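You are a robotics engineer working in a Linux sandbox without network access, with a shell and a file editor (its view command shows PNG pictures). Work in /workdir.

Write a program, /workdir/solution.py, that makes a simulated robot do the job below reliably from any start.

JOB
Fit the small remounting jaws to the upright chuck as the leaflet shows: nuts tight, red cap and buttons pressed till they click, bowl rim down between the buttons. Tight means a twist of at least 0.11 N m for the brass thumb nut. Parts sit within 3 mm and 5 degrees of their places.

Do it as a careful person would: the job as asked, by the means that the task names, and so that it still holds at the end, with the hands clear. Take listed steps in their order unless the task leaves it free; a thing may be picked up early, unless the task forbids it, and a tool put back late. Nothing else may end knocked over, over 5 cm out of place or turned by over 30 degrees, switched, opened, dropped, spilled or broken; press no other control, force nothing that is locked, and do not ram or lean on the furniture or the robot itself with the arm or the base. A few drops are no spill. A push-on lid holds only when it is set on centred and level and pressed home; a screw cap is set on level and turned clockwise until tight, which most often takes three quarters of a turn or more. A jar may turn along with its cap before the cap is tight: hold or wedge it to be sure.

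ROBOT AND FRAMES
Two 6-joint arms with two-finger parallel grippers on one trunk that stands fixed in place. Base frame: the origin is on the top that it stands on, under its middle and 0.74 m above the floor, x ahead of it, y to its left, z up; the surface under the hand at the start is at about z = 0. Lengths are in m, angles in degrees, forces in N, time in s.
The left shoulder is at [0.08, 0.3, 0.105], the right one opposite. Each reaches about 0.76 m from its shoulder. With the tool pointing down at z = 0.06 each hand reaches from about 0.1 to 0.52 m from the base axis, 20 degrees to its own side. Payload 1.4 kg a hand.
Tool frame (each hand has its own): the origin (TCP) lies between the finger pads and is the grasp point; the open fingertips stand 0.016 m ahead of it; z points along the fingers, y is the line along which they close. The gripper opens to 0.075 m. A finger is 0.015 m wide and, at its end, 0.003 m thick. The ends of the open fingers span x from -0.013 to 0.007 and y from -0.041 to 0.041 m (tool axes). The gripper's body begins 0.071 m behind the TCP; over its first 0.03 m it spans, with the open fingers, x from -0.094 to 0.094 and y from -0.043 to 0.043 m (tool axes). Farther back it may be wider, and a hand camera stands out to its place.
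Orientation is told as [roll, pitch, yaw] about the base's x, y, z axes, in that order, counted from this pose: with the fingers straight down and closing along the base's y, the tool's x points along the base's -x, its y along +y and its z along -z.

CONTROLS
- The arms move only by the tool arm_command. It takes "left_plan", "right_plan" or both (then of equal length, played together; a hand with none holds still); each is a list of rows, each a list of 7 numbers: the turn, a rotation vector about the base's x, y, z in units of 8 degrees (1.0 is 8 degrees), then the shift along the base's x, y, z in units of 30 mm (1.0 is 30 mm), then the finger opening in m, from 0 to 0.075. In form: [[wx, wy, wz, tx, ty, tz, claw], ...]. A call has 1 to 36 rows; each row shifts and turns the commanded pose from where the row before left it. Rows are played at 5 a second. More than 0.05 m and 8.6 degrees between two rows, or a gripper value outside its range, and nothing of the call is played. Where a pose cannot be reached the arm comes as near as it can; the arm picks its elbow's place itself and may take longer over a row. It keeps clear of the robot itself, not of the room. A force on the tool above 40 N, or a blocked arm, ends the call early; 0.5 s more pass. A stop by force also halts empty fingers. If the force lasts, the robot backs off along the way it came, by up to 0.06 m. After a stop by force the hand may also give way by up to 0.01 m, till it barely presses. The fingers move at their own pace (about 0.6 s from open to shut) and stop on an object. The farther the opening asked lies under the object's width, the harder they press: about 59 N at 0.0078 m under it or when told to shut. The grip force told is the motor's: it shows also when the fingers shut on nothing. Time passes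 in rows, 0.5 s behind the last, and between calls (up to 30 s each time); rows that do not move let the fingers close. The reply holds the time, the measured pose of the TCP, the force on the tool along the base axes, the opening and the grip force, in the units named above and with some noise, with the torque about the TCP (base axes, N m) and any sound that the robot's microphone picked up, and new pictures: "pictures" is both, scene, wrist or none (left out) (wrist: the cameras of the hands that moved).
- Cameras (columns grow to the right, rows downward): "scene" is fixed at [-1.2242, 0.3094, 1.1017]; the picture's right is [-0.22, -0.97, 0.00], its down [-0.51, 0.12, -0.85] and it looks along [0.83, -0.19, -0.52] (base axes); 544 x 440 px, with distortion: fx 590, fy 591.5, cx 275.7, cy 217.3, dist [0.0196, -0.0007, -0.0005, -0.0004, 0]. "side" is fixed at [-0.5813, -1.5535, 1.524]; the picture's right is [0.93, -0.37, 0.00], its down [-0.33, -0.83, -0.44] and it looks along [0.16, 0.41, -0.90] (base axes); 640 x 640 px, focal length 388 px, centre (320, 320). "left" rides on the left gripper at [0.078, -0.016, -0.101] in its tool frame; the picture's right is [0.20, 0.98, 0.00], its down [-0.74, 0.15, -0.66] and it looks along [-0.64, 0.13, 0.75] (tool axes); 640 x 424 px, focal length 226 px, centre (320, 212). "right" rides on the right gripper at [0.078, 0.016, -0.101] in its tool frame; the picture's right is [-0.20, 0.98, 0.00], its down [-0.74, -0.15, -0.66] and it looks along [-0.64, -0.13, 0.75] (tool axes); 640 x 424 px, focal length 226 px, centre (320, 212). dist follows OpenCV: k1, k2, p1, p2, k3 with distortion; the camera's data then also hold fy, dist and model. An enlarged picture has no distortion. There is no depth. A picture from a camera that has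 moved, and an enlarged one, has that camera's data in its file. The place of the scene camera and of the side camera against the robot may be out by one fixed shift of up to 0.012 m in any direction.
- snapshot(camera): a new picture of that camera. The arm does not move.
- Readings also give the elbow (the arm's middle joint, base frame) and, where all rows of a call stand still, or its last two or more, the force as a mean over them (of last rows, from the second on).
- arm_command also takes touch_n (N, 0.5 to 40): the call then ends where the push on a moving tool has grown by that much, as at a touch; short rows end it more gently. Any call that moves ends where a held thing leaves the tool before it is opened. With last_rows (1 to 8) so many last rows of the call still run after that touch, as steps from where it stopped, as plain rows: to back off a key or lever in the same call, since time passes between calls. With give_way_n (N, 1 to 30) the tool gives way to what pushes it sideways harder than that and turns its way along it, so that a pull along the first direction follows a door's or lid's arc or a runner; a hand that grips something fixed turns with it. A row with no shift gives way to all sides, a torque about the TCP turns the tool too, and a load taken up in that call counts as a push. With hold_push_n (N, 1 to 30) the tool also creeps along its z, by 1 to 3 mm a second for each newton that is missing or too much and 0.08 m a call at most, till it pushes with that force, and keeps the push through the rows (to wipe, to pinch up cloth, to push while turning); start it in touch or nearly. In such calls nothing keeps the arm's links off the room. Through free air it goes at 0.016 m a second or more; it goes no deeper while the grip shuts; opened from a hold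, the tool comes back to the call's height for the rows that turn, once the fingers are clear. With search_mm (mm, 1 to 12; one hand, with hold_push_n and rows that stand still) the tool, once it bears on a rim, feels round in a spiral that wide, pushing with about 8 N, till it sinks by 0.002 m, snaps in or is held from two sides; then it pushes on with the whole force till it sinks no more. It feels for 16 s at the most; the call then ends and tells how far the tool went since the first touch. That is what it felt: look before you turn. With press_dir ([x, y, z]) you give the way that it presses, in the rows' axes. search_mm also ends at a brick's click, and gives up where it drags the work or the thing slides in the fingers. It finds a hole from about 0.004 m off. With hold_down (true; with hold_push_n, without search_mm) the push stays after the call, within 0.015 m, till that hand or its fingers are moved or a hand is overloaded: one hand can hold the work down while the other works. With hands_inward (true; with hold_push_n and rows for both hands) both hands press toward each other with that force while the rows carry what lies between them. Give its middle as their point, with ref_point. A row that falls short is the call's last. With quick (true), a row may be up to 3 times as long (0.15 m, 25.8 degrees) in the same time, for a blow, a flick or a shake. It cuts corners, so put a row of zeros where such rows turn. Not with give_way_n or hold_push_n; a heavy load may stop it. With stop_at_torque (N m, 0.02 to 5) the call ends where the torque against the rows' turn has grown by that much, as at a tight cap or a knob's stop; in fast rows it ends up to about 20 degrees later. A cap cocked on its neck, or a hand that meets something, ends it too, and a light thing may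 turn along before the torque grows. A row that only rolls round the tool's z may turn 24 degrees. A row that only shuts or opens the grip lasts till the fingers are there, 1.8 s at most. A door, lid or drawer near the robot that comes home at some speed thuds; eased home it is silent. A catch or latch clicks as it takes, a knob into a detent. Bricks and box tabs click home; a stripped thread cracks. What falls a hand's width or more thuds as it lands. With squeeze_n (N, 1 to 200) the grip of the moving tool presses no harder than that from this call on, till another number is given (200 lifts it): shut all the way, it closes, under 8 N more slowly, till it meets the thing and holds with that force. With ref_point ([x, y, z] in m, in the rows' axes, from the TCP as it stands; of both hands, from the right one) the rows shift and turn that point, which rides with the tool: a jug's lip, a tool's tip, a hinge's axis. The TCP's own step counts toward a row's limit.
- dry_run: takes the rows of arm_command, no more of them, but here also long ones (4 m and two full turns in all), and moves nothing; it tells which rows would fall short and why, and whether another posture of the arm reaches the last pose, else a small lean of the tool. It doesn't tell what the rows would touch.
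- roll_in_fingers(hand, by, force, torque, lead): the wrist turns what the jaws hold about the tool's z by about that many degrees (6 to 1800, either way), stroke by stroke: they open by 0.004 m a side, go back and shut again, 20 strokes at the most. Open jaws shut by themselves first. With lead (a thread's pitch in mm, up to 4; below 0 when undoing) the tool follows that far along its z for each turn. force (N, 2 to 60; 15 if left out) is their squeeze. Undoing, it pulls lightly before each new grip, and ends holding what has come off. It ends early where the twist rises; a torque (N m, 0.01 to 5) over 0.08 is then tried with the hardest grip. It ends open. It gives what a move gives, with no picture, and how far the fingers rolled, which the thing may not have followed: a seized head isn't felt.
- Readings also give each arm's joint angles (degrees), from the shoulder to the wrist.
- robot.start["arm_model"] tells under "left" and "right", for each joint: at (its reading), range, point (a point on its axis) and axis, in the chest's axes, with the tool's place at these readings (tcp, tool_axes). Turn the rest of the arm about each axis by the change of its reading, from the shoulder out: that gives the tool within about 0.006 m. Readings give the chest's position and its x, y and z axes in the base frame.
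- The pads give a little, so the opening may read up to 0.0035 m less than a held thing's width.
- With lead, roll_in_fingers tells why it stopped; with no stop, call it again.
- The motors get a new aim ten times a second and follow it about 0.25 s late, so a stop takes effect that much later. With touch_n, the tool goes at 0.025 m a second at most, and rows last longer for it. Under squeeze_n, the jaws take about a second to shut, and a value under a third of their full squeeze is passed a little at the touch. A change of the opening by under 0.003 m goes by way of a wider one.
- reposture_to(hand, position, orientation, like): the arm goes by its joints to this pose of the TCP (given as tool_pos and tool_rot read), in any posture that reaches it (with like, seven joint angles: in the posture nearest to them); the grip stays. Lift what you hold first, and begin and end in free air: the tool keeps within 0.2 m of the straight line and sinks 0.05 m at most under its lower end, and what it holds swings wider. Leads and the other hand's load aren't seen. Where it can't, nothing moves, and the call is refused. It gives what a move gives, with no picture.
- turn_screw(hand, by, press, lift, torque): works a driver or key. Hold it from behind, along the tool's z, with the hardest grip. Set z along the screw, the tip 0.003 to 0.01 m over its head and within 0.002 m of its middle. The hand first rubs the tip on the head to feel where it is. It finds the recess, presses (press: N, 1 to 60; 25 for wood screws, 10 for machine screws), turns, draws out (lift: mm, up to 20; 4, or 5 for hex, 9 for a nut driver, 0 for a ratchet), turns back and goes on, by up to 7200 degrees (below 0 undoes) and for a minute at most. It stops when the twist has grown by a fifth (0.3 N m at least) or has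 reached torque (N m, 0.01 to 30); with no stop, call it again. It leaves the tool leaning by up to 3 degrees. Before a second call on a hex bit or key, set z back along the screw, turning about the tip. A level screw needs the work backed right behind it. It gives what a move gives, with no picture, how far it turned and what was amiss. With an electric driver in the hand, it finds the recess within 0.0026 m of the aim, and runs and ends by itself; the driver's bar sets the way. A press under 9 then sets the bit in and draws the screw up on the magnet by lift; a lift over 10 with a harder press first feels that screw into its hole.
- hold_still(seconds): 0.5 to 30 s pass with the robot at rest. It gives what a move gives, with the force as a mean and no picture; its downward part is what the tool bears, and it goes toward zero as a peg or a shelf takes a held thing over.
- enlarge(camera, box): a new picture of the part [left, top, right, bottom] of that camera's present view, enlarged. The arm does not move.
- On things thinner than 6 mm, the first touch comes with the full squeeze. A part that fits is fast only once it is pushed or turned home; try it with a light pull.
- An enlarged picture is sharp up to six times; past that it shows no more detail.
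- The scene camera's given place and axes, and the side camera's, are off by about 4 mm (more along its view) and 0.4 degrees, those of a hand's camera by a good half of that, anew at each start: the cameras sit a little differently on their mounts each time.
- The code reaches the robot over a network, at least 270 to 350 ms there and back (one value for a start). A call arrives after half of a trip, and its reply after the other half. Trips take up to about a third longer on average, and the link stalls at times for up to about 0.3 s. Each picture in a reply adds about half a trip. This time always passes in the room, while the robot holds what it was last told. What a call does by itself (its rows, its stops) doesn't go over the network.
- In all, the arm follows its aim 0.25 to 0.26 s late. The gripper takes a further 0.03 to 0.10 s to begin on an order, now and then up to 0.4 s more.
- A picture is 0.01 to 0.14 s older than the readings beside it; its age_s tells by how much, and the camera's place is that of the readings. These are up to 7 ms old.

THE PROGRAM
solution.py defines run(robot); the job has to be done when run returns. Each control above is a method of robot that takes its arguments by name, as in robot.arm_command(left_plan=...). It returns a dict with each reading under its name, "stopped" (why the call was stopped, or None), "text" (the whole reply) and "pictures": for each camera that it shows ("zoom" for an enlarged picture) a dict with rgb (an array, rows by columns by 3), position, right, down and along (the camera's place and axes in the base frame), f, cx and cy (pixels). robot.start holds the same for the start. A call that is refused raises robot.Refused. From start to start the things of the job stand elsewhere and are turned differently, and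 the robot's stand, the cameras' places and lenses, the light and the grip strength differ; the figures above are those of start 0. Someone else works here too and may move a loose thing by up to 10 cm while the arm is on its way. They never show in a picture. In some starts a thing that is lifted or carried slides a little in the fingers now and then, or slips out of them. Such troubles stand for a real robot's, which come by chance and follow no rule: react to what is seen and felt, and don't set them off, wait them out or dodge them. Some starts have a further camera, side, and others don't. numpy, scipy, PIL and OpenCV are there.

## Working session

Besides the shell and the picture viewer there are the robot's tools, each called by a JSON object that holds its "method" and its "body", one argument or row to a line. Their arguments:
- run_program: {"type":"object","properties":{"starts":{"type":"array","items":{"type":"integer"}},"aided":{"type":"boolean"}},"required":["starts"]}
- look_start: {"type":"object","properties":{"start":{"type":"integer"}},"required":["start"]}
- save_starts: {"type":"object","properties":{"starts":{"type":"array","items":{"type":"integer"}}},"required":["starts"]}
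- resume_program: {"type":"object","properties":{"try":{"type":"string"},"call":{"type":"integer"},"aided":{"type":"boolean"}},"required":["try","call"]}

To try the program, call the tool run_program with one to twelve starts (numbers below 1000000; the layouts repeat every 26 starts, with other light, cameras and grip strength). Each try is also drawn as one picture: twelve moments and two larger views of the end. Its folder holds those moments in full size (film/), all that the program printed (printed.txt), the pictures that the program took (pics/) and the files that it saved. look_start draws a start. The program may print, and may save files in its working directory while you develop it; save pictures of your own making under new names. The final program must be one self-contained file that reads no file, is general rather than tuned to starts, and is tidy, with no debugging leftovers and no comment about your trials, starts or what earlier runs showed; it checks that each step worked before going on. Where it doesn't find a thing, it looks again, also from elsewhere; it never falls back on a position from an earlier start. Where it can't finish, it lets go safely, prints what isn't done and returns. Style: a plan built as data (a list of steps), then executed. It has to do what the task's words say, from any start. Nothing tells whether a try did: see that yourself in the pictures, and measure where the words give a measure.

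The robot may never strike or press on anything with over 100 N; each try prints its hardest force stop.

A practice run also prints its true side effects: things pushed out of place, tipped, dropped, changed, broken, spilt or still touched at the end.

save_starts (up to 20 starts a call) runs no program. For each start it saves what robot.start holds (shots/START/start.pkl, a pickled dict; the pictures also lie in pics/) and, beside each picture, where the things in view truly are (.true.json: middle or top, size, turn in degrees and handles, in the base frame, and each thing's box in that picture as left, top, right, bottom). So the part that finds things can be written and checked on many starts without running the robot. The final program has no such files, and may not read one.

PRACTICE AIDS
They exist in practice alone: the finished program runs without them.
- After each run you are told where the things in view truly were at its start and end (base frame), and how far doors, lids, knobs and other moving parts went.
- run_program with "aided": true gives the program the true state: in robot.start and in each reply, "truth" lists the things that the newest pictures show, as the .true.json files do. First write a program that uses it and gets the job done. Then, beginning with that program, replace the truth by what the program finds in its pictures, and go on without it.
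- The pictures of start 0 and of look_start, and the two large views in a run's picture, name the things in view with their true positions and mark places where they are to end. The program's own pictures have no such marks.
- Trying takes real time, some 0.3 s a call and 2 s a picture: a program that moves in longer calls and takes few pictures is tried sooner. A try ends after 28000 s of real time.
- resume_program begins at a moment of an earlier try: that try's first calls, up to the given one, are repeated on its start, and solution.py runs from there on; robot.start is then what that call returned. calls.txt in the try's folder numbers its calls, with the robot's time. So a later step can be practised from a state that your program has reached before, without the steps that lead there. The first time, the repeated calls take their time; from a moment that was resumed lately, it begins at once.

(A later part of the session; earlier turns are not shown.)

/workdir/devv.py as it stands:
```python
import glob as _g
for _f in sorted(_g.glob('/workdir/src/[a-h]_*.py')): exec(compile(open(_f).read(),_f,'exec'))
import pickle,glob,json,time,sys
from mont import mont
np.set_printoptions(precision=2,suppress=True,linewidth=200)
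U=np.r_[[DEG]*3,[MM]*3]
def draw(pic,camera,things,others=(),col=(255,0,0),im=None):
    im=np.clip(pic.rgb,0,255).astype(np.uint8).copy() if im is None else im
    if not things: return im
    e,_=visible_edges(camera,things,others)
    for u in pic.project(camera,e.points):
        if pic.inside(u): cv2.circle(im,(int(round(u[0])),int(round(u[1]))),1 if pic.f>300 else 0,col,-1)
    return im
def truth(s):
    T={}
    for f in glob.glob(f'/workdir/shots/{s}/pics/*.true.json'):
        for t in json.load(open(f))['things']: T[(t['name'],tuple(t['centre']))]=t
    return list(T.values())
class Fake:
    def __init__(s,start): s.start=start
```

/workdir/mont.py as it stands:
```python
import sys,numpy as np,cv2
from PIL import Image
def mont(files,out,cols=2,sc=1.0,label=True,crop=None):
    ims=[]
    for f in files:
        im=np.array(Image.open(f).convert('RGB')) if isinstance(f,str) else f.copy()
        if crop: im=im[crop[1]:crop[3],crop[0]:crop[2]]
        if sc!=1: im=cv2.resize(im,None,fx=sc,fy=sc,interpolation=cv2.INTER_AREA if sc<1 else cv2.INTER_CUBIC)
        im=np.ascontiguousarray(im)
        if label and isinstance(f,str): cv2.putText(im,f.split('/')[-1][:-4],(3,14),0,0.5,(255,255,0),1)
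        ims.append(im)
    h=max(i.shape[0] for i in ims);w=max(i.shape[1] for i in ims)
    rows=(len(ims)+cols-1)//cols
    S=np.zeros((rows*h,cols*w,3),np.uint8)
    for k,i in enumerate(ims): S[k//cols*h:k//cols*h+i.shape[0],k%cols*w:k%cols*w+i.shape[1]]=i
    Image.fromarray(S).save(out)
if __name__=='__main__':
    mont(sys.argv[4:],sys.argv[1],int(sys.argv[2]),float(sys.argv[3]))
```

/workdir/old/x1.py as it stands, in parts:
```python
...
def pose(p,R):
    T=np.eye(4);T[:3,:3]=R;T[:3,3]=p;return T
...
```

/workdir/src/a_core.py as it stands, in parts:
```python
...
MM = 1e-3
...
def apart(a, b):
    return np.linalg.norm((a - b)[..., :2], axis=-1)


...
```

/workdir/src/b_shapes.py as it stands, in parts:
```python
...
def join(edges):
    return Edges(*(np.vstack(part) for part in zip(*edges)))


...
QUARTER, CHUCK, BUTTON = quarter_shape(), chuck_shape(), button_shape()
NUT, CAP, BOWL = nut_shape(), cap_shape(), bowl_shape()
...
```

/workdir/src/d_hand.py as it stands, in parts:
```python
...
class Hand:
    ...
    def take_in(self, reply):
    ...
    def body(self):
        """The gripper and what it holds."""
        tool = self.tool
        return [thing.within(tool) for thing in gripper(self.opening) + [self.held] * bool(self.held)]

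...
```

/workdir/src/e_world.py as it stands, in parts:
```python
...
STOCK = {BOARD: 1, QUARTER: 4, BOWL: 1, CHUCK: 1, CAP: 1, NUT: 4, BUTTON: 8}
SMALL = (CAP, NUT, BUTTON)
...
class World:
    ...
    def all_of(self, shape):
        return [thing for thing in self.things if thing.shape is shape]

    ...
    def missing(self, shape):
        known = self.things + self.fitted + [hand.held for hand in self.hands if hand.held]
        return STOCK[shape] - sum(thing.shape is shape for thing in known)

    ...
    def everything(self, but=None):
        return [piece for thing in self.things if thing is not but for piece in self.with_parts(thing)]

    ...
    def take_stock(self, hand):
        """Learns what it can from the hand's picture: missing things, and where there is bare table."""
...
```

{"method": "run_program", "body": {
  "starts": [0,1,2,3,4,5,6,7,8,9,10,11]
}}

```text
start 0: the program ran to its end; ended at 32 s after 12 calls; force stops 0; side effects: none; picture: runs/014_start0/film.png
truly, at the start (base frame, m): small plywood quarter middle [0.195, -0.218, 0.006], turned 64.0 degrees; small plywood quarter middle [0.458, -0.229, 0.006], turned -166.0 degrees; small plywood quarter middle [0.37, -0.392, 0.006], turned -125.0 degrees; small plywood quarter middle [0.467, -0.008, 0.006], turned -83.0 degrees; rough ash bowl middle [0.49, 0.256, 0.032], turned -92.0 degrees; red dust cap middle [0.314, 0.051, 0.023], turned -84.0 degrees; brass thumb nut middle [0.254, 0.213, 0.025], turned -84.0 degrees; black jaw button middle [0.296, 0.218, 0.021], turned -84.0 degrees; black jaw button middle [0.338, 0.222, 0.021], turned -84.0 degrees; brass thumb nut middle [0.259, 0.171, 0.025], turned -84.0 degrees; black jaw button middle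 [0.3, 0.176, 0.021], turned -84.0 degrees; black jaw button middle [0.342, 0.18, 0.021], turned -84.0 degrees; brass thumb nut middle [0.263, 0.13, 0.025], turned -84.0 degrees; black jaw button middle [0.305, 0.134, 0.021], turned -84.0 degrees; black jaw button middle [0.347, 0.139, 0.021], turned -84.0 degrees; brass thumb nut middle [0.268, 0.088, 0.025], turned -84.0 degrees
truly, at the end (base frame, m): small plywood quarter middle [0.195, -0.218, 0.006], turned 64.0 degrees; small plywood quarter middle [0.458, -0.229, 0.006], turned -166.0 degrees; small plywood quarter middle [0.37, -0.392, 0.006], turned -125.0 degrees; small plywood quarter middle [0.467, -0.008, 0.006], turned -83.0 degrees; rough ash bowl middle [0.49, 0.256, 0.032], turned -92.0 degrees; red dust cap middle [0.314, 0.051, 0.023], turned -84.0 degrees; brass thumb nut middle [0.254, 0.213, 0.025], turned -84.0 degrees; black jaw button middle [0.296, 0.218, 0.021], turned -84.0 degrees; black jaw button middle [0.338, 0.222, 0.021], turned -84.0 degrees; brass thumb nut middle [0.259, 0.171, 0.025], turned -84.0 degrees; black jaw button middle [0.3, 0.176, 0.021], turned -84.0 degrees; black jaw button middle [0.342, 0.18, 0.021], turned -84.0 degrees; brass thumb nut middle [0.263, 0.13, 0.025], turned -84.0 degrees; black jaw button middle [0.305, 0.134, 0.021], turned -84.0 degrees; black jaw button middle [0.347, 0.139, 0.021], turned -84.0 degrees; brass thumb nut middle [0.268, 0.088, 0.025], turned -84.0 degrees
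True True

start 1: the program ran to its end; ended at 33 s after 12 calls; force stops 0; side effects: none; picture: runs/014_start1/film.png
truly, at the start (base frame, m): small plywood quarter middle [0.166, -0.14, 0.006], turned 163.0 degrees; small plywood quarter middle [0.272, -0.35, 0.006], turned -108.0 degrees; small plywood quarter middle [0.413, -0.425, 0.006], turned 75.0 degrees; small plywood quarter middle [0.49, 0.021, 0.006], turned -90.0 degrees; rough ash bowl middle [0.557, 0.211, 0.032], turned -79.0 degrees; red dust cap middle [0.359, -0.023, 0.023], turned -80.0 degrees; brass thumb nut middle [0.288, 0.135, 0.025], turned -80.0 degrees; black jaw button middle [0.329, 0.142, 0.021], turned -80.0 degrees; black jaw button middle [0.371, 0.15, 0.021], turned -80.0 degrees; brass thumb nut middle [0.295, 0.094, 0.025], turned -80.0 degrees; black jaw button middle [0.337, 0.101, 0.021], turned -80.0 degrees; black jaw button middle [0.378, 0.108, 0.021], turned -80.0 degrees; brass thumb nut middle [0.303, 0.052, 0.025], turned -80.0 degrees; black jaw button middle [0.344, 0.06, 0.021], turned -80.0 degrees; black jaw button middle [0.385, 0.067, 0.021], turned -80.0 degrees; brass thumb nut middle [0.304, -0.007, 0.025], turned 6.0 degrees
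truly, at the end (base frame, m): small plywood quarter middle [0.166, -0.14, 0.006], turned 163.0 degrees; small plywood quarter middle [0.272, -0.35, 0.006], turned -108.0 degrees; small plywood quarter middle [0.413, -0.425, 0.006], turned 75.0 degrees; small plywood quarter middle [0.49, 0.021, 0.006], turned -90.0 degrees; rough ash bowl middle [0.557, 0.211, 0.032], turned -79.0 degrees; red dust cap middle [0.359, -0.023, 0.023], turned -80.0 degrees; brass thumb nut middle [0.288, 0.135, 0.025], turned -80.0 degrees; black jaw button middle [0.329, 0.142, 0.021], turned -80.0 degrees; black jaw button middle [0.371, 0.15, 0.021], turned -80.0 degrees; brass thumb nut middle [0.295, 0.094, 0.025], turned -80.0 degrees; black jaw button middle [0.337, 0.101, 0.021], turned -80.0 degrees; black jaw button middle [0.378, 0.108, 0.021], turned -80.0 degrees; brass thumb nut middle [0.303, 0.052, 0.025], turned -80.0 degrees; black jaw button middle [0.344, 0.06, 0.021], turned -80.0 degrees; black jaw button middle [0.385, 0.067, 0.021], turned -80.0 degrees; brass thumb nut middle [0.304, -0.007, 0.025], turned 6.0 degrees
True True

start 2: the program ran to its end; ended at 33 s after 12 calls; force stops 0; side effects: none; picture: runs/014_start2/film.png
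truly, at the start (base frame, m): small plywood quarter middle [0.206, -0.359, 0.006], turned -135.0 degrees; small plywood quarter middle [0.36, -0.408, 0.006], turned -87.0 degrees; small plywood quarter middle [0.451, -0.36, 0.006], turned -90.0 degrees; small plywood quarter middle [0.432, -0.072, 0.006], turned -78.0 degrees; rough ash bowl middle [0.469, 0.211, 0.032], turned -54.0 degrees; leaflet middle [0.597, -0.13, 0.133], turned -89.0 degrees; button board middle [0.231, 0.051, 0.009], turned -67.0 degrees; padauk wedge middle [0.313, -0.615, 0.012], turned -90.0 degrees; maple wedge middle [0.243, -0.615, 0.012], turned -90.0 degrees; walnut floor disc middle [0.453, -0.65, 0.012], turned -90.0 degrees; maple wedge middle [0.313, -0.7, 0.012], turned -90.0 degrees; walnut wedge middle [0.243, -0.7, 0.012], turned -90.0 degrees
truly, at the end (base frame, m): small plywood quarter middle [0.206, -0.359, 0.006], turned -135.0 degrees; small plywood quarter middle [0.36, -0.408, 0.006], turned -87.0 degrees; small plywood quarter middle [0.451, -0.36, 0.006], turned -90.0 degrees; small plywood quarter middle [0.432, -0.072, 0.006], turned -78.0 degrees; rough ash bowl middle [0.469, 0.211, 0.032], turned -54.0 degrees; button board middle [0.231, 0.051, 0.009], turned -67.0 degrees; maple wedge middle [0.243, -0.615, 0.012], turned -90.0 degrees; padauk wedge middle [0.313, -0.615, 0.012], turned -90.0 degrees
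True True

start 3: the program ran to its end; ended at 33 s after 12 calls; force stops 0; side effects: none; picture: runs/014_start3/film.png
truly, at the start (base frame, m): small plywood quarter middle [0.213, -0.364, 0.006], turned 2.0 degrees; small plywood quarter middle [0.17, -0.036, 0.006], turned 151.0 degrees; small plywood quarter middle [0.394, -0.261, 0.006], turned -69.0 degrees; small plywood quarter middle [0.439, 0.074, 0.006], turned -90.0 degrees; rough ash bowl middle [0.551, 0.264, 0.032], turned -109.0 degrees; red dust cap middle [0.317, 0.084, 0.023], turned -81.0 degrees; brass thumb nut middle [0.233, 0.244, 0.025], turned -127.0 degrees; black jaw button middle [0.291, 0.25, 0.021], turned -81.0 degrees; black jaw button middle [0.333, 0.256, 0.021], turned -81.0 degrees; brass thumb nut middle [0.256, 0.202, 0.025], turned -81.0 degrees; black jaw button middle [0.298, 0.208, 0.021], turned -81.0 degrees; black jaw button middle [0.339, 0.215, 0.021], turned -81.0 degrees; brass thumb nut middle [0.262, 0.161, 0.025], turned -81.0 degrees; black jaw button middle [0.304, 0.167, 0.021], turned -81.0 degrees; black jaw button middle [0.345, 0.173, 0.021], turned -81.0 degrees; brass thumb nut middle [0.269, 0.119, 0.025], turned -81.0 degrees
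truly, at the end (base frame, m): small plywood quarter middle [0.213, -0.364, 0.006], turned 2.0 degrees; small plywood quarter middle [0.17, -0.036, 0.006], turned 151.0 degrees; small plywood quarter middle [0.394, -0.261, 0.006], turned -69.0 degrees; small plywood quarter middle [0.439, 0.074, 0.006], turned -90.0 degrees; rough ash bowl middle [0.551, 0.264, 0.032], turned -109.0 degrees; red dust cap middle [0.317, 0.084, 0.023], turned -81.0 degrees; brass thumb nut middle [0.233, 0.244, 0.025], turned -127.0 degrees; black jaw button middle [0.291, 0.25, 0.021], turned -81.0 degrees; black jaw button middle [0.333, 0.256, 0.021], turned -81.0 degrees; brass thumb nut middle [0.256, 0.202, 0.025], turned -81.0 degrees; black jaw button middle [0.298, 0.208, 0.021], turned -81.0 degrees; black jaw button middle [0.339, 0.215, 0.021], turned -81.0 degrees; brass thumb nut middle [0.262, 0.161, 0.025], turned -81.0 degrees; black jaw button middle [0.304, 0.167, 0.021], turned -81.0 degrees; black jaw button middle [0.345, 0.173, 0.021], turned -81.0 degrees; brass thumb nut middle [0.269, 0.119, 0.025], turned -81.0 degrees
True True

start 4: the program ran to its end; ended at 32 s after 12 calls; force stops 0; side effects: none; picture: runs/014_start4/film.png
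truly, at the start (base frame, m): small plywood quarter middle [0.195, -0.144, 0.006], turned -130.0 degrees; small plywood quarter middle [0.221, -0.362, 0.006], turned 139.0 degrees; small plywood quarter middle [0.455, -0.424, 0.006], turned 105.0 degrees; small plywood quarter middle [0.458, -0.112, 0.006], turned -127.0 degrees; rough ash bowl middle [0.474, 0.219, 0.032], turned 87.0 degrees; red dust cap middle [0.216, 0.009, 0.023], turned -112.0 degrees; brass thumb nut middle [0.24, 0.191, 0.025], turned -163.0 degrees; black jaw button middle [0.278, 0.164, 0.021], turned -112.0 degrees; black jaw button middle [0.317, 0.149, 0.021], turned -112.0 degrees; brass thumb nut middle [0.224, 0.141, 0.025], turned -112.0 degrees; black jaw button middle [0.263, 0.125, 0.021], turned -112.0 degrees; black jaw button middle [0.302, 0.11, 0.021], turned -112.0 degrees; brass thumb nut middle [0.208, 0.102, 0.025], turned -112.0 degrees; black jaw button middle [0.247, 0.087, 0.021], turned -112.0 degrees; black jaw button middle [0.286, 0.071, 0.021], turned -112.0 degrees; brass thumb nut middle [0.192, 0.063, 0.025], turned -112.0 degrees
truly, at the end (base frame, m): small plywood quarter middle [0.195, -0.144, 0.006], turned -130.0 degrees; small plywood quarter middle [0.221, -0.362, 0.006], turned 139.0 degrees; small plywood quarter middle [0.455, -0.424, 0.006], turned 105.0 degrees; small plywood quarter middle [0.458, -0.112, 0.006], turned -127.0 degrees; rough ash bowl middle [0.474, 0.219, 0.032], turned 87.0 degrees; red dust cap middle [0.216, 0.009, 0.023], turned -112.0 degrees; brass thumb nut middle [0.24, 0.191, 0.025], turned -163.0 degrees; black jaw button middle [0.278, 0.164, 0.021], turned -112.0 degrees; black jaw button middle [0.317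, 0.149, 0.021], turned -112.0 degrees; brass thumb nut middle [0.224, 0.141, 0.025], turned -112.0 degrees; black jaw button middle [0.263, 0.125, 0.021], turned -112.0 degrees; black jaw button middle [0.302, 0.11, 0.021], turned -112.0 degrees; brass thumb nut middle [0.208, 0.102, 0.025], turned -112.0 degrees; black jaw button middle [0.247, 0.087, 0.021], turned -112.0 degrees; black jaw button middle [0.286, 0.071, 0.021], turned -112.0 degrees; brass thumb nut middle [0.192, 0.063, 0.025], turned -112.0 degrees
True True

start 5: the program ran to its end; ended at 32 s after 12 calls; force stops 0; side effects: none; picture: runs/014_start5/film.png
truly, at the start (base frame, m): small plywood quarter middle [0.124, -0.096, 0.006], turned 32.0 degrees; small plywood quarter middle [0.295, -0.296, 0.006], turned -168.0 degrees; small plywood quarter middle [0.46, -0.362, 0.006], turned -56.0 degrees; small plywood quarter middle [0.469, -0.04, 0.006], turned -78.0 degrees; rough ash bowl middle [0.496, 0.202, 0.032], turned -3.0 degrees; red dust cap middle [0.314, 0.041, 0.023], turned -90.0 degrees; brass thumb nut middle [0.279, 0.227, 0.025], turned -2.0 degrees; black jaw button middle [0.314, 0.209, 0.021], turned -90.0 degrees; black jaw button middle [0.356, 0.209, 0.021], turned -90.0 degrees; brass thumb nut middle [0.272, 0.167, 0.025], turned -90.0 degrees; black jaw button middle [0.314, 0.167, 0.021], turned -90.0 degrees; black jaw button middle [0.356, 0.167, 0.021], turned -90.0 degrees; brass thumb nut middle [0.272, 0.125, 0.025], turned -90.0 degrees; black jaw button middle [0.314, 0.125, 0.021], turned -90.0 degrees; black jaw button middle [0.356, 0.125, 0.021], turned -90.0 degrees; brass thumb nut middle [0.272, 0.083, 0.025],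 turned -90.0 degrees
truly, at the end (base frame, m): small plywood quarter middle [0.124, -0.096, 0.006], turned 32.0 degrees; small plywood quarter middle [0.295, -0.296, 0.006], turned -168.0 degrees; small plywood quarter middle [0.46, -0.362, 0.006], turned -56.0 degrees; small plywood quarter middle [0.469, -0.04, 0.006], turned -78.0 degrees; rough ash bowl middle [0.496, 0.202, 0.032], turned -3.0 degrees; red dust cap middle [0.314, 0.041, 0.023], turned -90.0 degrees; brass thumb nut middle [0.279, 0.227, 0.025], turned -2.0 degrees; black jaw button middle [0.314, 0.209, 0.021], turned -90.0 degrees; black jaw button middle [0.356, 0.209, 0.021], turned -90.0 degrees; brass thumb nut middle [0.272, 0.167, 0.025], turned -90.0 degrees; black jaw button middle [0.314, 0.167, 0.021], turned -90.0 degrees; black jaw button middle [0.356, 0.167, 0.021], turned -90.0 degrees; brass thumb nut middle [0.272, 0.125, 0.025], turned -90.0 degrees; black jaw button middle [0.314, 0.125, 0.021], turned -90.0 degrees; black jaw button middle [0.356, 0.125, 0.021], turned -90.0 degrees; brass thumb nut middle [0.272, 0.083, 0.025], turned -90.0 degrees
True True

start 6: the program ran to its end; ended at 32 s after 12 calls; force stops 0; side effects: none; picture: runs/014_start6/film.png
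truly, at the start (base frame, m): small plywood quarter middle [0.23, -0.296, 0.006], turned -36.0 degrees; small plywood quarter middle [0.392, -0.282, 0.006], turned -96.0 degrees; small plywood quarter middle [0.492, -0.273, 0.006], turned -86.0 degrees; small plywood quarter middle [0.471, 0.088, 0.006], turned -103.0 degrees; rough ash bowl middle [0.538, 0.305, 0.032], turned -83.0 degrees; red dust cap middle [0.185, 0.112, 0.023], turned -128.0 degrees; black jaw button middle [0.321, 0.22, 0.021], turned -128.0 degrees; button board middle [0.237, 0.179, 0.009], turned -128.0 degrees; padauk wedge middle [0.363, -0.515, 0.012], turned -90.0 degrees; maple wedge middle [0.293, -0.515, 0.012], turned -90.0 degrees; walnut floor disc middle [0.503, -0.55, 0.012], turned -90.0 degrees; maple wedge middle [0.363, -0.6, 0.012], turned -90.0 degrees; leaflet middle [0.643, -0.06, 0.133], turned -90.0 degrees; walnut wedge middle [0.293, -0.6, 0.012], turned -90.0 degrees
truly, at the end (base frame, m): small plywood quarter middle [0.23, -0.296, 0.006], turned -36.0 degrees; small plywood quarter middle [0.392, -0.282, 0.006], turned -96.0 degrees; small plywood quarter middle [0.492, -0.273, 0.006], turned -86.0 degrees; small plywood quarter middle [0.471, 0.088, 0.006], turned -103.0 degrees; rough ash bowl middle [0.538, 0.305, 0.032], turned -83.0 degrees; red dust cap middle [0.185, 0.112, 0.023], turned -128.0 degrees; brass thumb nut middle [0.255, 0.271, 0.025], turned -128.0 degrees; black jaw button middle [0.288, 0.245, 0.021], turned -128.0 degrees; black jaw button middle [0.321, 0.22, 0.021], turned -128.0 degrees; black jaw button middle [0.262, 0.212, 0.021], turned -128.0 degrees; black jaw button middle [0.296, 0.187, 0.021], turned -128.0 degrees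; black jaw button middle [0.27, 0.153, 0.021], turned -128.0 degrees; button board middle [0.237, 0.179, 0.009], turned -128.0 degrees; maple wedge middle [0.293, -0.515, 0.012], turned -90.0 degrees; padauk wedge middle [0.363, -0.515, 0.012], turned -90.0 degrees; walnut wedge middle [0.293, -0.6, 0.012], turned -90.0 degrees
True True

start 7: the program ran to its end; ended at 33 s after 12 calls; force stops 0; side effects: none; picture: runs/014_start7/film.png
truly, at the start (base frame, m): small plywood quarter middle [0.321, -0.284, 0.006], turned 151.0 degrees; small plywood quarter middle [0.189, -0.043, 0.006], turned -132.0 degrees; small plywood quarter middle [0.48, -0.294, 0.006], turned -89.0 degrees; small plywood quarter middle [0.454, 0.05, 0.006], turned -37.0 degrees; rough ash bowl middle [0.611, 0.301, 0.032], turned -104.0 degrees; red dust cap middle [0.278, 0.146, 0.023], turned -96.0 degrees; black jaw button middle [0.295, 0.313, 0.021], turned -96.0 degrees; black jaw button middle [0.337, 0.309, 0.021], turned -96.0 degrees; black jaw button middle [0.333, 0.267, 0.021], turned -96.0 degrees; black jaw button middle [0.329, 0.225, 0.021], turned -96.0 degrees; black jaw button middle [0.324, 0.184, 0.021], turned -96.0 degrees; button board middle [0.287, 0.23, 0.009], turned -96.0 degrees; padauk wedge middle [0.363, -0.515, 0.012], turned -90.0 degrees; maple wedge middle [0.293, -0.515, 0.012], turned -90.0 degrees; walnut floor disc middle [0.503, -0.55, 0.012], turned -90.0 degrees; maple wedge middle [0.363, -0.6, 0.012], turned -90.0 degrees
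truly, at the end (base frame, m): small plywood quarter middle [0.321, -0.284, 0.006], turned 151.0 degrees; small plywood quarter middle [0.189, -0.043, 0.006], turned -132.0 degrees; small plywood quarter middle [0.48, -0.294, 0.006], turned -89.0 degrees; small plywood quarter middle [0.454, 0.05, 0.006], turned -37.0 degrees; rough ash bowl middle [0.611, 0.301, 0.032], turned -104.0 degrees; red dust cap middle [0.278, 0.146, 0.023], turned -96.0 degrees; brass thumb nut middle [0.254, 0.317, 0.025], turned -96.0 degrees; black jaw button middle [0.295, 0.313, 0.021], turned -96.0 degrees; black jaw button middle [0.337, 0.309, 0.021], turned -96.0 degrees; brass thumb nut middle [0.249, 0.276, 0.025], turned -96.0 degrees; black jaw button middle [0.291, 0.271, 0.021], turned -96.0 degrees; black jaw button middle [0.333, 0.267, 0.021], turned -96.0 degrees; brass thumb nut middle [0.231, 0.23, 0.025], turned -96.0 degrees; black jaw button middle [0.287, 0.23, 0.021], turned -96.0 degrees; black jaw button middle [0.329, 0.225, 0.021], turned -96.0 degrees; brass thumb nut middle [0.241, 0.192, 0.025], turned -96.0 degrees
True True

start 8: the program ran to its end; ended at 33 s after 12 calls; force stops 0; side effects: none; picture: runs/014_start8/film.png
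truly, at the start (base frame, m): small plywood quarter middle [0.2, -0.43, 0.006], turned -21.0 degrees; small plywood quarter middle [0.209, -0.108, 0.006], turned 6.0 degrees; small plywood quarter middle [0.389, -0.408, 0.006], turned -79.0 degrees; small plywood quarter middle [0.194, 0.017, 0.006], turned 14.0 degrees; rough ash bowl middle [0.539, 0.247, 0.032], turned -84.0 degrees; brass thumb nut middle [0.319, 0.195, 0.025], turned -90.0 degrees; black jaw button middle [0.361, 0.195, 0.021], turned -90.0 degrees; black jaw button middle [0.403, 0.194, 0.021], turned -90.0 degrees; black jaw button middle [0.36, 0.153, 0.021], turned -90.0 degrees; black jaw button middle [0.402, 0.152, 0.021], turned -90.0 degrees; black jaw button middle [0.36, 0.111, 0.021], turned -90.0 degrees; black jaw button middle [0.402, 0.11, 0.021], turned -90.0 degrees; black jaw button middle [0.36, 0.069, 0.021], turned -90.0 degrees; black jaw button middle [0.402, 0.068, 0.021], turned -90.0 degrees; button board middle [0.36, 0.111, 0.009], turned -90.0 degrees; leaflet middle [0.646, -0.123, 0.133], turned -89.0 degrees
truly, at the end (base frame, m): small plywood quarter middle [0.2, -0.43, 0.006], turned -21.0 degrees; small plywood quarter middle [0.209, -0.108, 0.006], turned 6.0 degrees; small plywood quarter middle [0.389, -0.408, 0.006], turned -79.0 degrees; small plywood quarter middle [0.194, 0.017, 0.006], turned 14.0 degrees; rough ash bowl middle [0.539, 0.247, 0.032], turned -84.0 degrees; red dust cap middle [0.36, 0.027, 0.023], turned -90.0 degrees; brass thumb nut middle [0.319, 0.195, 0.025], turned -90.0 degrees; black jaw button middle [0.361, 0.195, 0.021], turned -90.0 degrees; black jaw button middle [0.403, 0.194, 0.021], turned -90.0 degrees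; brass thumb nut middle [0.318, 0.153, 0.025], turned -90.0 degrees; black jaw button middle [0.36, 0.153, 0.021], turned -90.0 degrees; black jaw button middle [0.402, 0.152, 0.021], turned -90.0 degrees; brass thumb nut middle [0.318, 0.111, 0.025], turned -90.0 degrees; black jaw button middle [0.36, 0.111, 0.021], turned -90.0 degrees; black jaw button middle [0.402, 0.11, 0.021], turned -90.0 degrees; brass thumb nut middle [0.318, 0.069, 0.025], turned -90.0 degrees
True True

start 9: the program ran to its end; ended at 33 s after 12 calls; force stops 0; side effects: none; picture: runs/014_start9/film.png
truly, at the start (base frame, m): small plywood quarter middle [0.204, -0.068, 0.006], turned -34.0 degrees; small plywood quarter middle [0.298, -0.353, 0.006], turned -98.0 degrees; small plywood quarter middle [0.423, -0.357, 0.006], turned -121.0 degrees; small plywood quarter middle [0.199, 0.099, 0.006], turned 100.0 degrees; rough ash bowl middle [0.587, 0.172, 0.032], turned -105.0 degrees; red dust cap middle [0.369, -0.003, 0.023], turned -91.0 degrees; brass thumb nut middle [0.329, 0.165, 0.025], turned -91.0 degrees; black jaw button middle [0.371, 0.165, 0.021], turned -91.0 degrees; black jaw button middle [0.413, 0.164, 0.021], turned -91.0 degrees; brass thumb nut middle [0.329, 0.123, 0.025], turned -91.0 degrees; black jaw button middle [0.371, 0.123, 0.021], turned -91.0 degrees; black jaw button middle [0.413, 0.122, 0.021], turned -91.0 degrees; brass thumb nut middle [0.328, 0.081, 0.025], turned -91.0 degrees; black jaw button middle [0.37, 0.081, 0.021], turned -91.0 degrees; black jaw button middle [0.412, 0.08, 0.021], turned -91.0 degrees; brass thumb nut middle [0.328, 0.039, 0.025], turned -91.0 degrees
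truly, at the end (base frame, m): small plywood quarter middle [0.204, -0.068, 0.006], turned -34.0 degrees; small plywood quarter middle [0.298, -0.353, 0.006], turned -98.0 degrees; small plywood quarter middle [0.423, -0.357, 0.006], turned -121.0 degrees; small plywood quarter middle [0.199, 0.099, 0.006], turned 100.0 degrees; rough ash bowl middle [0.587, 0.172, 0.032], turned -105.0 degrees; red dust cap middle [0.369, -0.003, 0.023], turned -91.0 degrees; brass thumb nut middle [0.329, 0.165, 0.025], turned -91.0 degrees; black jaw button middle [0.371, 0.165, 0.021], turned -91.0 degrees; black jaw button middle [0.413, 0.164, 0.021], turned -91.0 degrees; brass thumb nut middle [0.329, 0.123, 0.025], turned -91.0 degrees; black jaw button middle [0.371, 0.123, 0.021], turned -91.0 degrees; black jaw button middle [0.413, 0.122, 0.021], turned -91.0 degrees; brass thumb nut middle [0.328, 0.081, 0.025], turned -91.0 degrees; black jaw button middle [0.37, 0.081, 0.021], turned -91.0 degrees; black jaw button middle [0.412, 0.08, 0.021], turned -91.0 degrees; brass thumb nut middle [0.328, 0.039, 0.025], turned -91.0 degrees
True True

start 10: the program ran to its end; ended at 32 s after 12 calls; force stops 0; side effects: none; picture: runs/014_start10/film.png
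truly, at the start (base frame, m): small plywood quarter middle [0.185, -0.143, 0.006], turned 18.0 degrees; small plywood quarter middle [0.268, -0.337, 0.006], turned -171.0 degrees; small plywood quarter middle [0.453, -0.202, 0.006], turned -78.0 degrees; small plywood quarter middle [0.464, 0.134, 0.006], turned -67.0 degrees; rough ash bowl middle [0.547, 0.349, 0.032], turned -75.0 degrees; red dust cap middle [0.232, 0.14, 0.023], turned -124.0 degrees; brass thumb nut middle [0.291, 0.303, 0.025], turned -124.0 degrees; black jaw button middle [0.326, 0.279, 0.021], turned -124.0 degrees; black jaw button middle [0.361, 0.256, 0.021], turned -124.0 degrees; black jaw button middle [0.337, 0.221, 0.021], turned -124.0 degrees; button board middle [0.279, 0.21, 0.009], turned -124.0 degrees; padauk wedge middle [0.363, -0.515, 0.012], turned -90.0 degrees; maple wedge middle [0.293, -0.515, 0.012], turned -90.0 degrees; walnut floor disc middle [0.503, -0.55, 0.012], turned -90.0 degrees; maple wedge middle [0.363, -0.6, 0.012], turned -90.0 degrees; leaflet middle [0.643, -0.06, 0.133], turned -90.0 degrees
truly, at the end (base frame, m): small plywood quarter middle [0.185, -0.143, 0.006], turned 18.0 degrees; small plywood quarter middle [0.268, -0.337, 0.006], turned -171.0 degrees; small plywood quarter middle [0.453, -0.202, 0.006], turned -78.0 degrees; small plywood quarter middle [0.464, 0.134, 0.006], turned -67.0 degrees; rough ash bowl middle [0.547, 0.349, 0.032], turned -75.0 degrees; red dust cap middle [0.232, 0.14, 0.023], turned -124.0 degrees; brass thumb nut middle [0.291, 0.303, 0.025], turned -124.0 degrees; black jaw button middle [0.326, 0.279, 0.021], turned -124.0 degrees; black jaw button middle [0.361, 0.256, 0.021], turned -124.0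 degrees; brass thumb nut middle [0.268, 0.268, 0.025], turned -124.0 degrees; black jaw button middle [0.302, 0.244, 0.021], turned -124.0 degrees; black jaw button middle [0.337, 0.221, 0.021], turned -124.0 degrees; brass thumb nut middle [0.244, 0.233, 0.025], turned -124.0 degrees; black jaw button middle [0.279, 0.21, 0.021], turned -124.0 degrees; black jaw button middle [0.314, 0.186, 0.021], turned -124.0 degrees; black jaw button middle [0.255, 0.175, 0.021], turned -124.0 degrees
True True

start 11: the program ran to its end; ended at 33 s after 12 calls; force stops 0; side effects: none; picture: runs/014_start11/film.png
truly, at the start (base frame, m): small plywood quarter middle [0.252, -0.19, 0.006], turned -68.0 degrees; small plywood quarter middle [0.386, -0.306, 0.006], turned -122.0 degrees; small plywood quarter middle [0.501, -0.26, 0.006], turned -90.0 degrees; small plywood quarter middle [0.173, 0.066, 0.006], turned -36.0 degrees; rough ash bowl middle [0.586, 0.323, 0.032], turned -96.0 degrees; red dust cap middle [0.36, 0.094, 0.023], turned -94.0 degrees; brass thumb nut middle [0.33, 0.265, 0.025], turned -94.0 degrees; black jaw button middle [0.372, 0.262, 0.021], turned -94.0 degrees; black jaw button middle [0.414, 0.259, 0.021], turned -94.0 degrees; brass thumb nut middle [0.327, 0.223, 0.025], turned -94.0 degrees; black jaw button middle [0.369, 0.22, 0.021], turned -94.0 degrees; black jaw button middle [0.411, 0.217, 0.021], turned -94.0 degrees; black jaw button middle [0.366, 0.178, 0.021], turned -94.0 degrees; black jaw button middle [0.408, 0.175, 0.021], turned -94.0 degrees; black jaw button middle [0.363, 0.136, 0.021], turned -94.0 degrees; black jaw button middle [0.405, 0.133, 0.021], turned -94.0 degrees
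truly, at the end (base frame, m): small plywood quarter middle [0.252, -0.19, 0.006], turned -68.0 degrees; small plywood quarter middle [0.386, -0.306, 0.006], turned -122.0 degrees; small plywood quarter middle [0.501, -0.26, 0.006], turned -90.0 degrees; small plywood quarter middle [0.173, 0.066, 0.006], turned -36.0 degrees; rough ash bowl middle [0.586, 0.323, 0.032], turned -96.0 degrees; red dust cap middle [0.36, 0.094, 0.023], turned -94.0 degrees; brass thumb nut middle [0.33, 0.265, 0.025], turned -94.0 degrees; black jaw button middle [0.372, 0.262, 0.021], turned -94.0 degrees; black jaw button middle [0.414, 0.259, 0.021], turned -94.0 degrees; brass thumb nut middle [0.327, 0.223, 0.025], turned -94.0 degrees; black jaw button middle [0.369, 0.22, 0.021], turned -94.0 degrees; black jaw button middle [0.411, 0.217, 0.021], turned -94.0 degrees; brass thumb nut middle [0.324, 0.181, 0.025], turned -94.0 degrees; black jaw button middle [0.366, 0.178, 0.021], turned -94.0 degrees; black jaw button middle [0.408, 0.175, 0.021], turned -94.0 degrees; brass thumb nut middle [0.321, 0.139, 0.025], turned -94.0 degrees
True True
```

```bash
cd /workdir && cat > t1.py <<'EOF'
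from devv import *
import devv
V='-v' in sys.argv
_fit=devv.fit
last=[None]
def lfit(*a,**k):
    f=_fit(*a,**k);last[0]=f;return f
devv.fit=lfit
_look=World.look
def look(s,h,t,*a,**k):
    p=t.centre;r=_look(s,h,t,*a,**k)
    if V and (t.shape not in SMALL or not r): print('     ',t.shape.name,p[:2].round(3),r,'q%.2f'%last[0].quality,last[0].count,last[0].change/U)
    return r
World.look=look
def survey(s,ims=None):
    st,D,M=pickle.load(open(f'runs/014_start{s}/log.pkl','rb'))
    w=World(Fake(st));H={h.name:h for h in w.hands}
    for h,m in zip(w.hands,M): h.mount=m
    seq=[('left',st)]+[d for d in D if d[0]=='left']+[('right',st)]+[d for d in D if d[0]=='right']
    for n,r in seq:
        h=H[n];h.take_in(r);old=list(w.things);w.take_stock(h)
        print(n[0],''.join(t.shape.name[:3]+' ' for t in w.things if t not in old).replace('but ','b').replace('nut ','n'),end='\n' if V else '| ')
        if ims is not None: ims.append(draw(h.pictures[0],h.camera,w.everything(),h.body()))
    return w
if __name__=='__main__':
  for s in [int(a) for a in sys.argv[1:] if a.isdigit()]:
    ims=[];t0=time.time();w=survey(s,ims)
    print('\n',s,'%.1fs'%(time.time()-t0),{k.name:w.missing(k) for k in STOCK if w.missing(k)},end=' ')
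    T=truth(s);print('err',[(t.shape.name[:3],round(min(apart(np.array(u['centre']),t.centre) for u in T)/MM)) for t in w.things if t.shape in (QUARTER,BOWL)],[c.pose[:2,3].round(3) for c in w.all_of(CHUCK)])
  mont(ims,'v/a.png',3,0.75)
EOF
python3 t1.py 0 1 2 3 4 5 6 7 8 10 11 9
```

```text
l bow | l qua qua chu | l | l n| l qua | l boa nnnbbbbbbbb| r qua | r | r cap | r | r | r | 
 0 8.9s {} err [('bow', 5), ('qua', 3), ('qua', 1), ('qua', 5), ('qua', 7)] [array([ 0.35, -0.16])]
l qua qua | l boa bow bbbbbb| l b| l b| l nn| l nn| r chu | r qua qua | r cap | r | r | r | 
 1 11.5s {} err [('qua', 9), ('qua', 8), ('bow', 8), ('qua', 16), ('qua', 12)] [array([ 0.34, -0.17])]
l bow | l | l | l | l boa chu cap nnbbbbbbbb| l | r qua qua qua | r qua | r nn| r | r | r | 
 2 13.9s {} err [('bow', 4), ('qua', 3), ('qua', 4), ('qua', 3), ('qua', 5)] [array([ 0.3 , -0.16])]
l qua bow | l | l boa bbbbbbbb| l cap | l qua chu nnn| l | r qua | r | r | r | r | r | 
 3 14.6s {'quarter': 1, 'nut': 1} err [('qua', 6), ('bow', 5), ('qua', 5), ('qua', 9)] [array([ 0.29, -0.11])]
l bow | l qua qua chu | l | l boa nbbbbbbbb| l qua cap nnn| l | r qua | r | r | r | r | r | 
 4 7.1s {} err [('bow', 10), ('qua', 6), ('qua', 5), ('qua', 4), ('qua', 2)] [array([ 0.34, -0.16])]
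l bow | l boa qua bbbb| l bbb| l cap nnb| l | l nn| r qua chu | r qua | r qua | r | r | r | 
 5 14.2s {} err [('bow', 8), ('qua', 8), ('qua', 7), ('qua', 9), ('qua', 11)] [array([ 0.35, -0.17])]
l qua bow | l chu | l | l boa cap nnnbbbbbbbb| l n| l | r qua | r qua qua | r | r | r | r | 
 6 7.2s {} err [('qua', 7), ('bow', 9), ('qua', 4), ('qua', 5), ('qua', 3)] [array([ 0.35, -0.06])]
l qua | l bow chu | l boa nbbbbbbb| l cap n| l qua | l | r | r qua qua | r | r | r | r | 
 7 7.5s {'nut': 2, 'button': 1} err [('qua', 8), ('bow', 14), ('qua', 6), ('qua', 2), ('qua', 1)] [array([ 0.34, -0.06])]
l | l boa bow chu bbbbbbbb| l | l cap nn| l nn| l | r qua qua | r qua qua | r | r | r | r | 
 8 8.7s {} err [('bow', 6), ('qua', 8), ('qua', 8), ('qua', 8), ('qua', 8)] [array([ 0.35, -0.15])]
l qua qua bow | l chu | l boa cap bbbbbbbb| l nn| l | l n| r qua | r qua | r | r | r | r | 
 10 7.1s {'nut': 1} err [('qua', 11), ('qua', 11), ('bow', 10), ('qua', 8), ('qua', 7)] [array([ 0.34, -0.07])]
l bow | l boa chu cap bbbbbbbb| l | l nnn| l qua n| l | r qua qua | r | r | r | r | r | 
 11 7.9s {'quarter': 1} err [('bow', 7), ('qua', 5), ('qua', 5), ('qua', 5)] [array([ 0.34, -0.05])]
l n| l boa bow chu cap bbbbbbbb| l | l | l qua nnn| l | r qua | r | r qua | r | r qua | r | 
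 9 8.5s {} err [('bow', 11), ('qua', 16), ('qua', 18), ('qua', 17), ('qua', 18)] [array([ 0.36, -0.17])]
```

```bash
cd /workdir && python3 t1.py 3 -v | cut -c1-120 | grep -v "True" | head -50
```

```text
      board [0.53 0.26] False q0.09 11 [ 0.05  0.13 -4.17  2.86 -9.91 -3.07]
      board [0.6  0.23] False q0.08 6 [ 0.26  0.86 -1.39 -8.05  2.53 -5.05]
      quarter [0.45 0.04] False q0.21 5 [  0.04   0.01  -8.8  -12.2   20.25  -0.89]
      quarter [0.44 0.1 ] False q0.13 24 [ 0.06  0.05  1.13 -3.4  20.35 -0.05]
      quarter [0.48 0.07] False q0.21 36 [ -0.1   -0.01  -3.55 -11.3  -21.9    1.12]
      quarter [0.59 0.07] False q0.09 15 [ 0.02 -0.02 -1.8   1.17 -1.28  0.02]
      quarter [0.56 0.08] False q0.10 19 [ -0.03   0.04   2.84 -10.52   2.27  -0.08]
l qua bow 
      quarter [0.59 0.02] False q0.29 44 [-0.01 -0.   -4.78 -1.19 -9.6   0.04]
      quarter [0.56 0.05] False q0.19 33 [ 0.   -0.04 -7.12 15.34 -8.11  0.26]
      quarter [0.53 0.05] False q0.25 45 [  0.03   0.04 -11.9    1.62 -11.49   0.  ]
      quarter [0.59 0.05] False q0.25 45 [ -0.03  -0.06   9.19  10.25 -17.47   0.62]
      quarter [ 0.54 -0.06] False q0.22 40 [ 0.11  0.06 -4.29 -3.02 -5.07 -0.33]
      chuck [0.62 0.11] False q0.15 35 [  0.04   0.03 -32.95  -3.81 -18.19  -0.  ]
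      chuck [0.59 0.28] False q0.16 30 [  0.01  -0.05   7.13 -12.76 -11.96  -2.33]
      chuck [0.6  0.08] False q0.17 39 [ -0.02   0.05  35.62 -18.42   8.65  -0.2 ]
l 
      board [0.32 0.21] False q0.02 3 [ 0.   -0.01 -0.72  0.19 -0.06 -0.75]
      chuck [0.1  0.31] False q0.13 19 [  0.01   0.02 -31.99  -1.81  -2.31   0.06]
      chuck [0.08 0.34] False q0.20 25 [ -0.    -0.02  18.43  -2.08 -18.96  -0.12]
      chuck [0.14 0.32] False q0.12 22 [ -0.01  -0.02  -8.06 -20.83 -14.95   0.36]
      nut [0.23 0.25] False q0.55 52 [ 0.02  0.02 -0.18 -1.4  -0.45  0.11]
      nut [0.22 0.24] False q0.56 53 [ 0.03  0.01 -0.42  4.58  5.52  0.11]
      nut [0.23 0.24] False q0.55 52 [ 0.06  0.02 -0.37 -4.37  8.5   0.19]
l boa bbbbbbbb
      board [0.31 0.13] False q0.58 84 [ 0.16  0.01 -0.17 -1.02  1.39  0.59]
      chuck [0.08 0.26] False q0.19 42 [ 0.03 -0.04 34.06  3.78 -2.01 -0.27]
      chuck [0.05 0.29] False q0.16 36 [  0.07   0.02 -18.9  -11.86  -8.35   0.41]
      chuck [0.11 0.23] False q0.15 37 [  0.03   0.04 -27.28 -11.8   12.23   0.38]
      nut [0.25 0.2 ] False q0.66 62 [0.02 0.01 0.05 0.77 0.57 0.04]
      nut [0.23 0.25] False q0.60 40 [ 0.04  0.01  0.1  -0.2   1.75  0.18]
      nut [0.23 0.24] False q0.58 39 [ 0.13  0.04 -0.12 -0.06 10.47  0.67]
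      nut [0.25 0.19] False q0.66 62 [ 0.07  0.02 -0.06  0.8   9.49  0.27]
      nut [0.26 0.2 ] False q0.66 62 [ 0.04  0.04  0.18 -8.19  0.53  0.21]
l cap 
      board [0.31 0.13] False q0.56 79 [ 0.13  0.13 -0.17 -1.26  1.65 -0.63]
      quarter [ 0.18 -0.05] False q0.20 19 [ -0.14   0.12   9.87 -11.46 -12.81   0.81]
      quarter [ 0.18 -0.08] False q0.13 13 [-0.06  0.    4.67 -1.76 -1.35  0.48]
      quarter [ 0.21 -0.06] False q0.10 7 [  0.02   0.1   -6.63 -19.08   9.27  -1.22]
      quarter [ 0.2  -0.02] False q0.13 22 [ -0.04  -0.01 -12.21  -0.57 -12.45   0.14]
      nut [0.24 0.25] False q0.45 42 [ 0.07 -0.01  0.04 -0.26  1.66  0.51]
      nut [0.23 0.25] False q0.46 43 [ 0.07 -0.04 -0.31  8.31  1.24  0.55]
l qua chu nnn
      board [0.31 0.13] False q0.46 24 [ 0.21  0.48 -0.38 -4.58 -0.98 -2.84]
l 
      quarter [ 0.41 -0.28] False q0.10 19 [  0.09   0.25 -14.55 -16.02  13.15  -0.28]
      quarter [ 0.39 -0.23] False q0.12 22 [-0.05 -0.01  7.19  2.81 -3.77 -0.08]
      quarter [ 0.39 -0.29] False q0.12 22 [-0.01 -0.02  0.61  5.99 18.47  0.01]
r qua 
      quarter [ 0.21 -0.36] False q0.15 27 [ 0.07  0.04 -2.81 -4.34  4.44  0.05]
```

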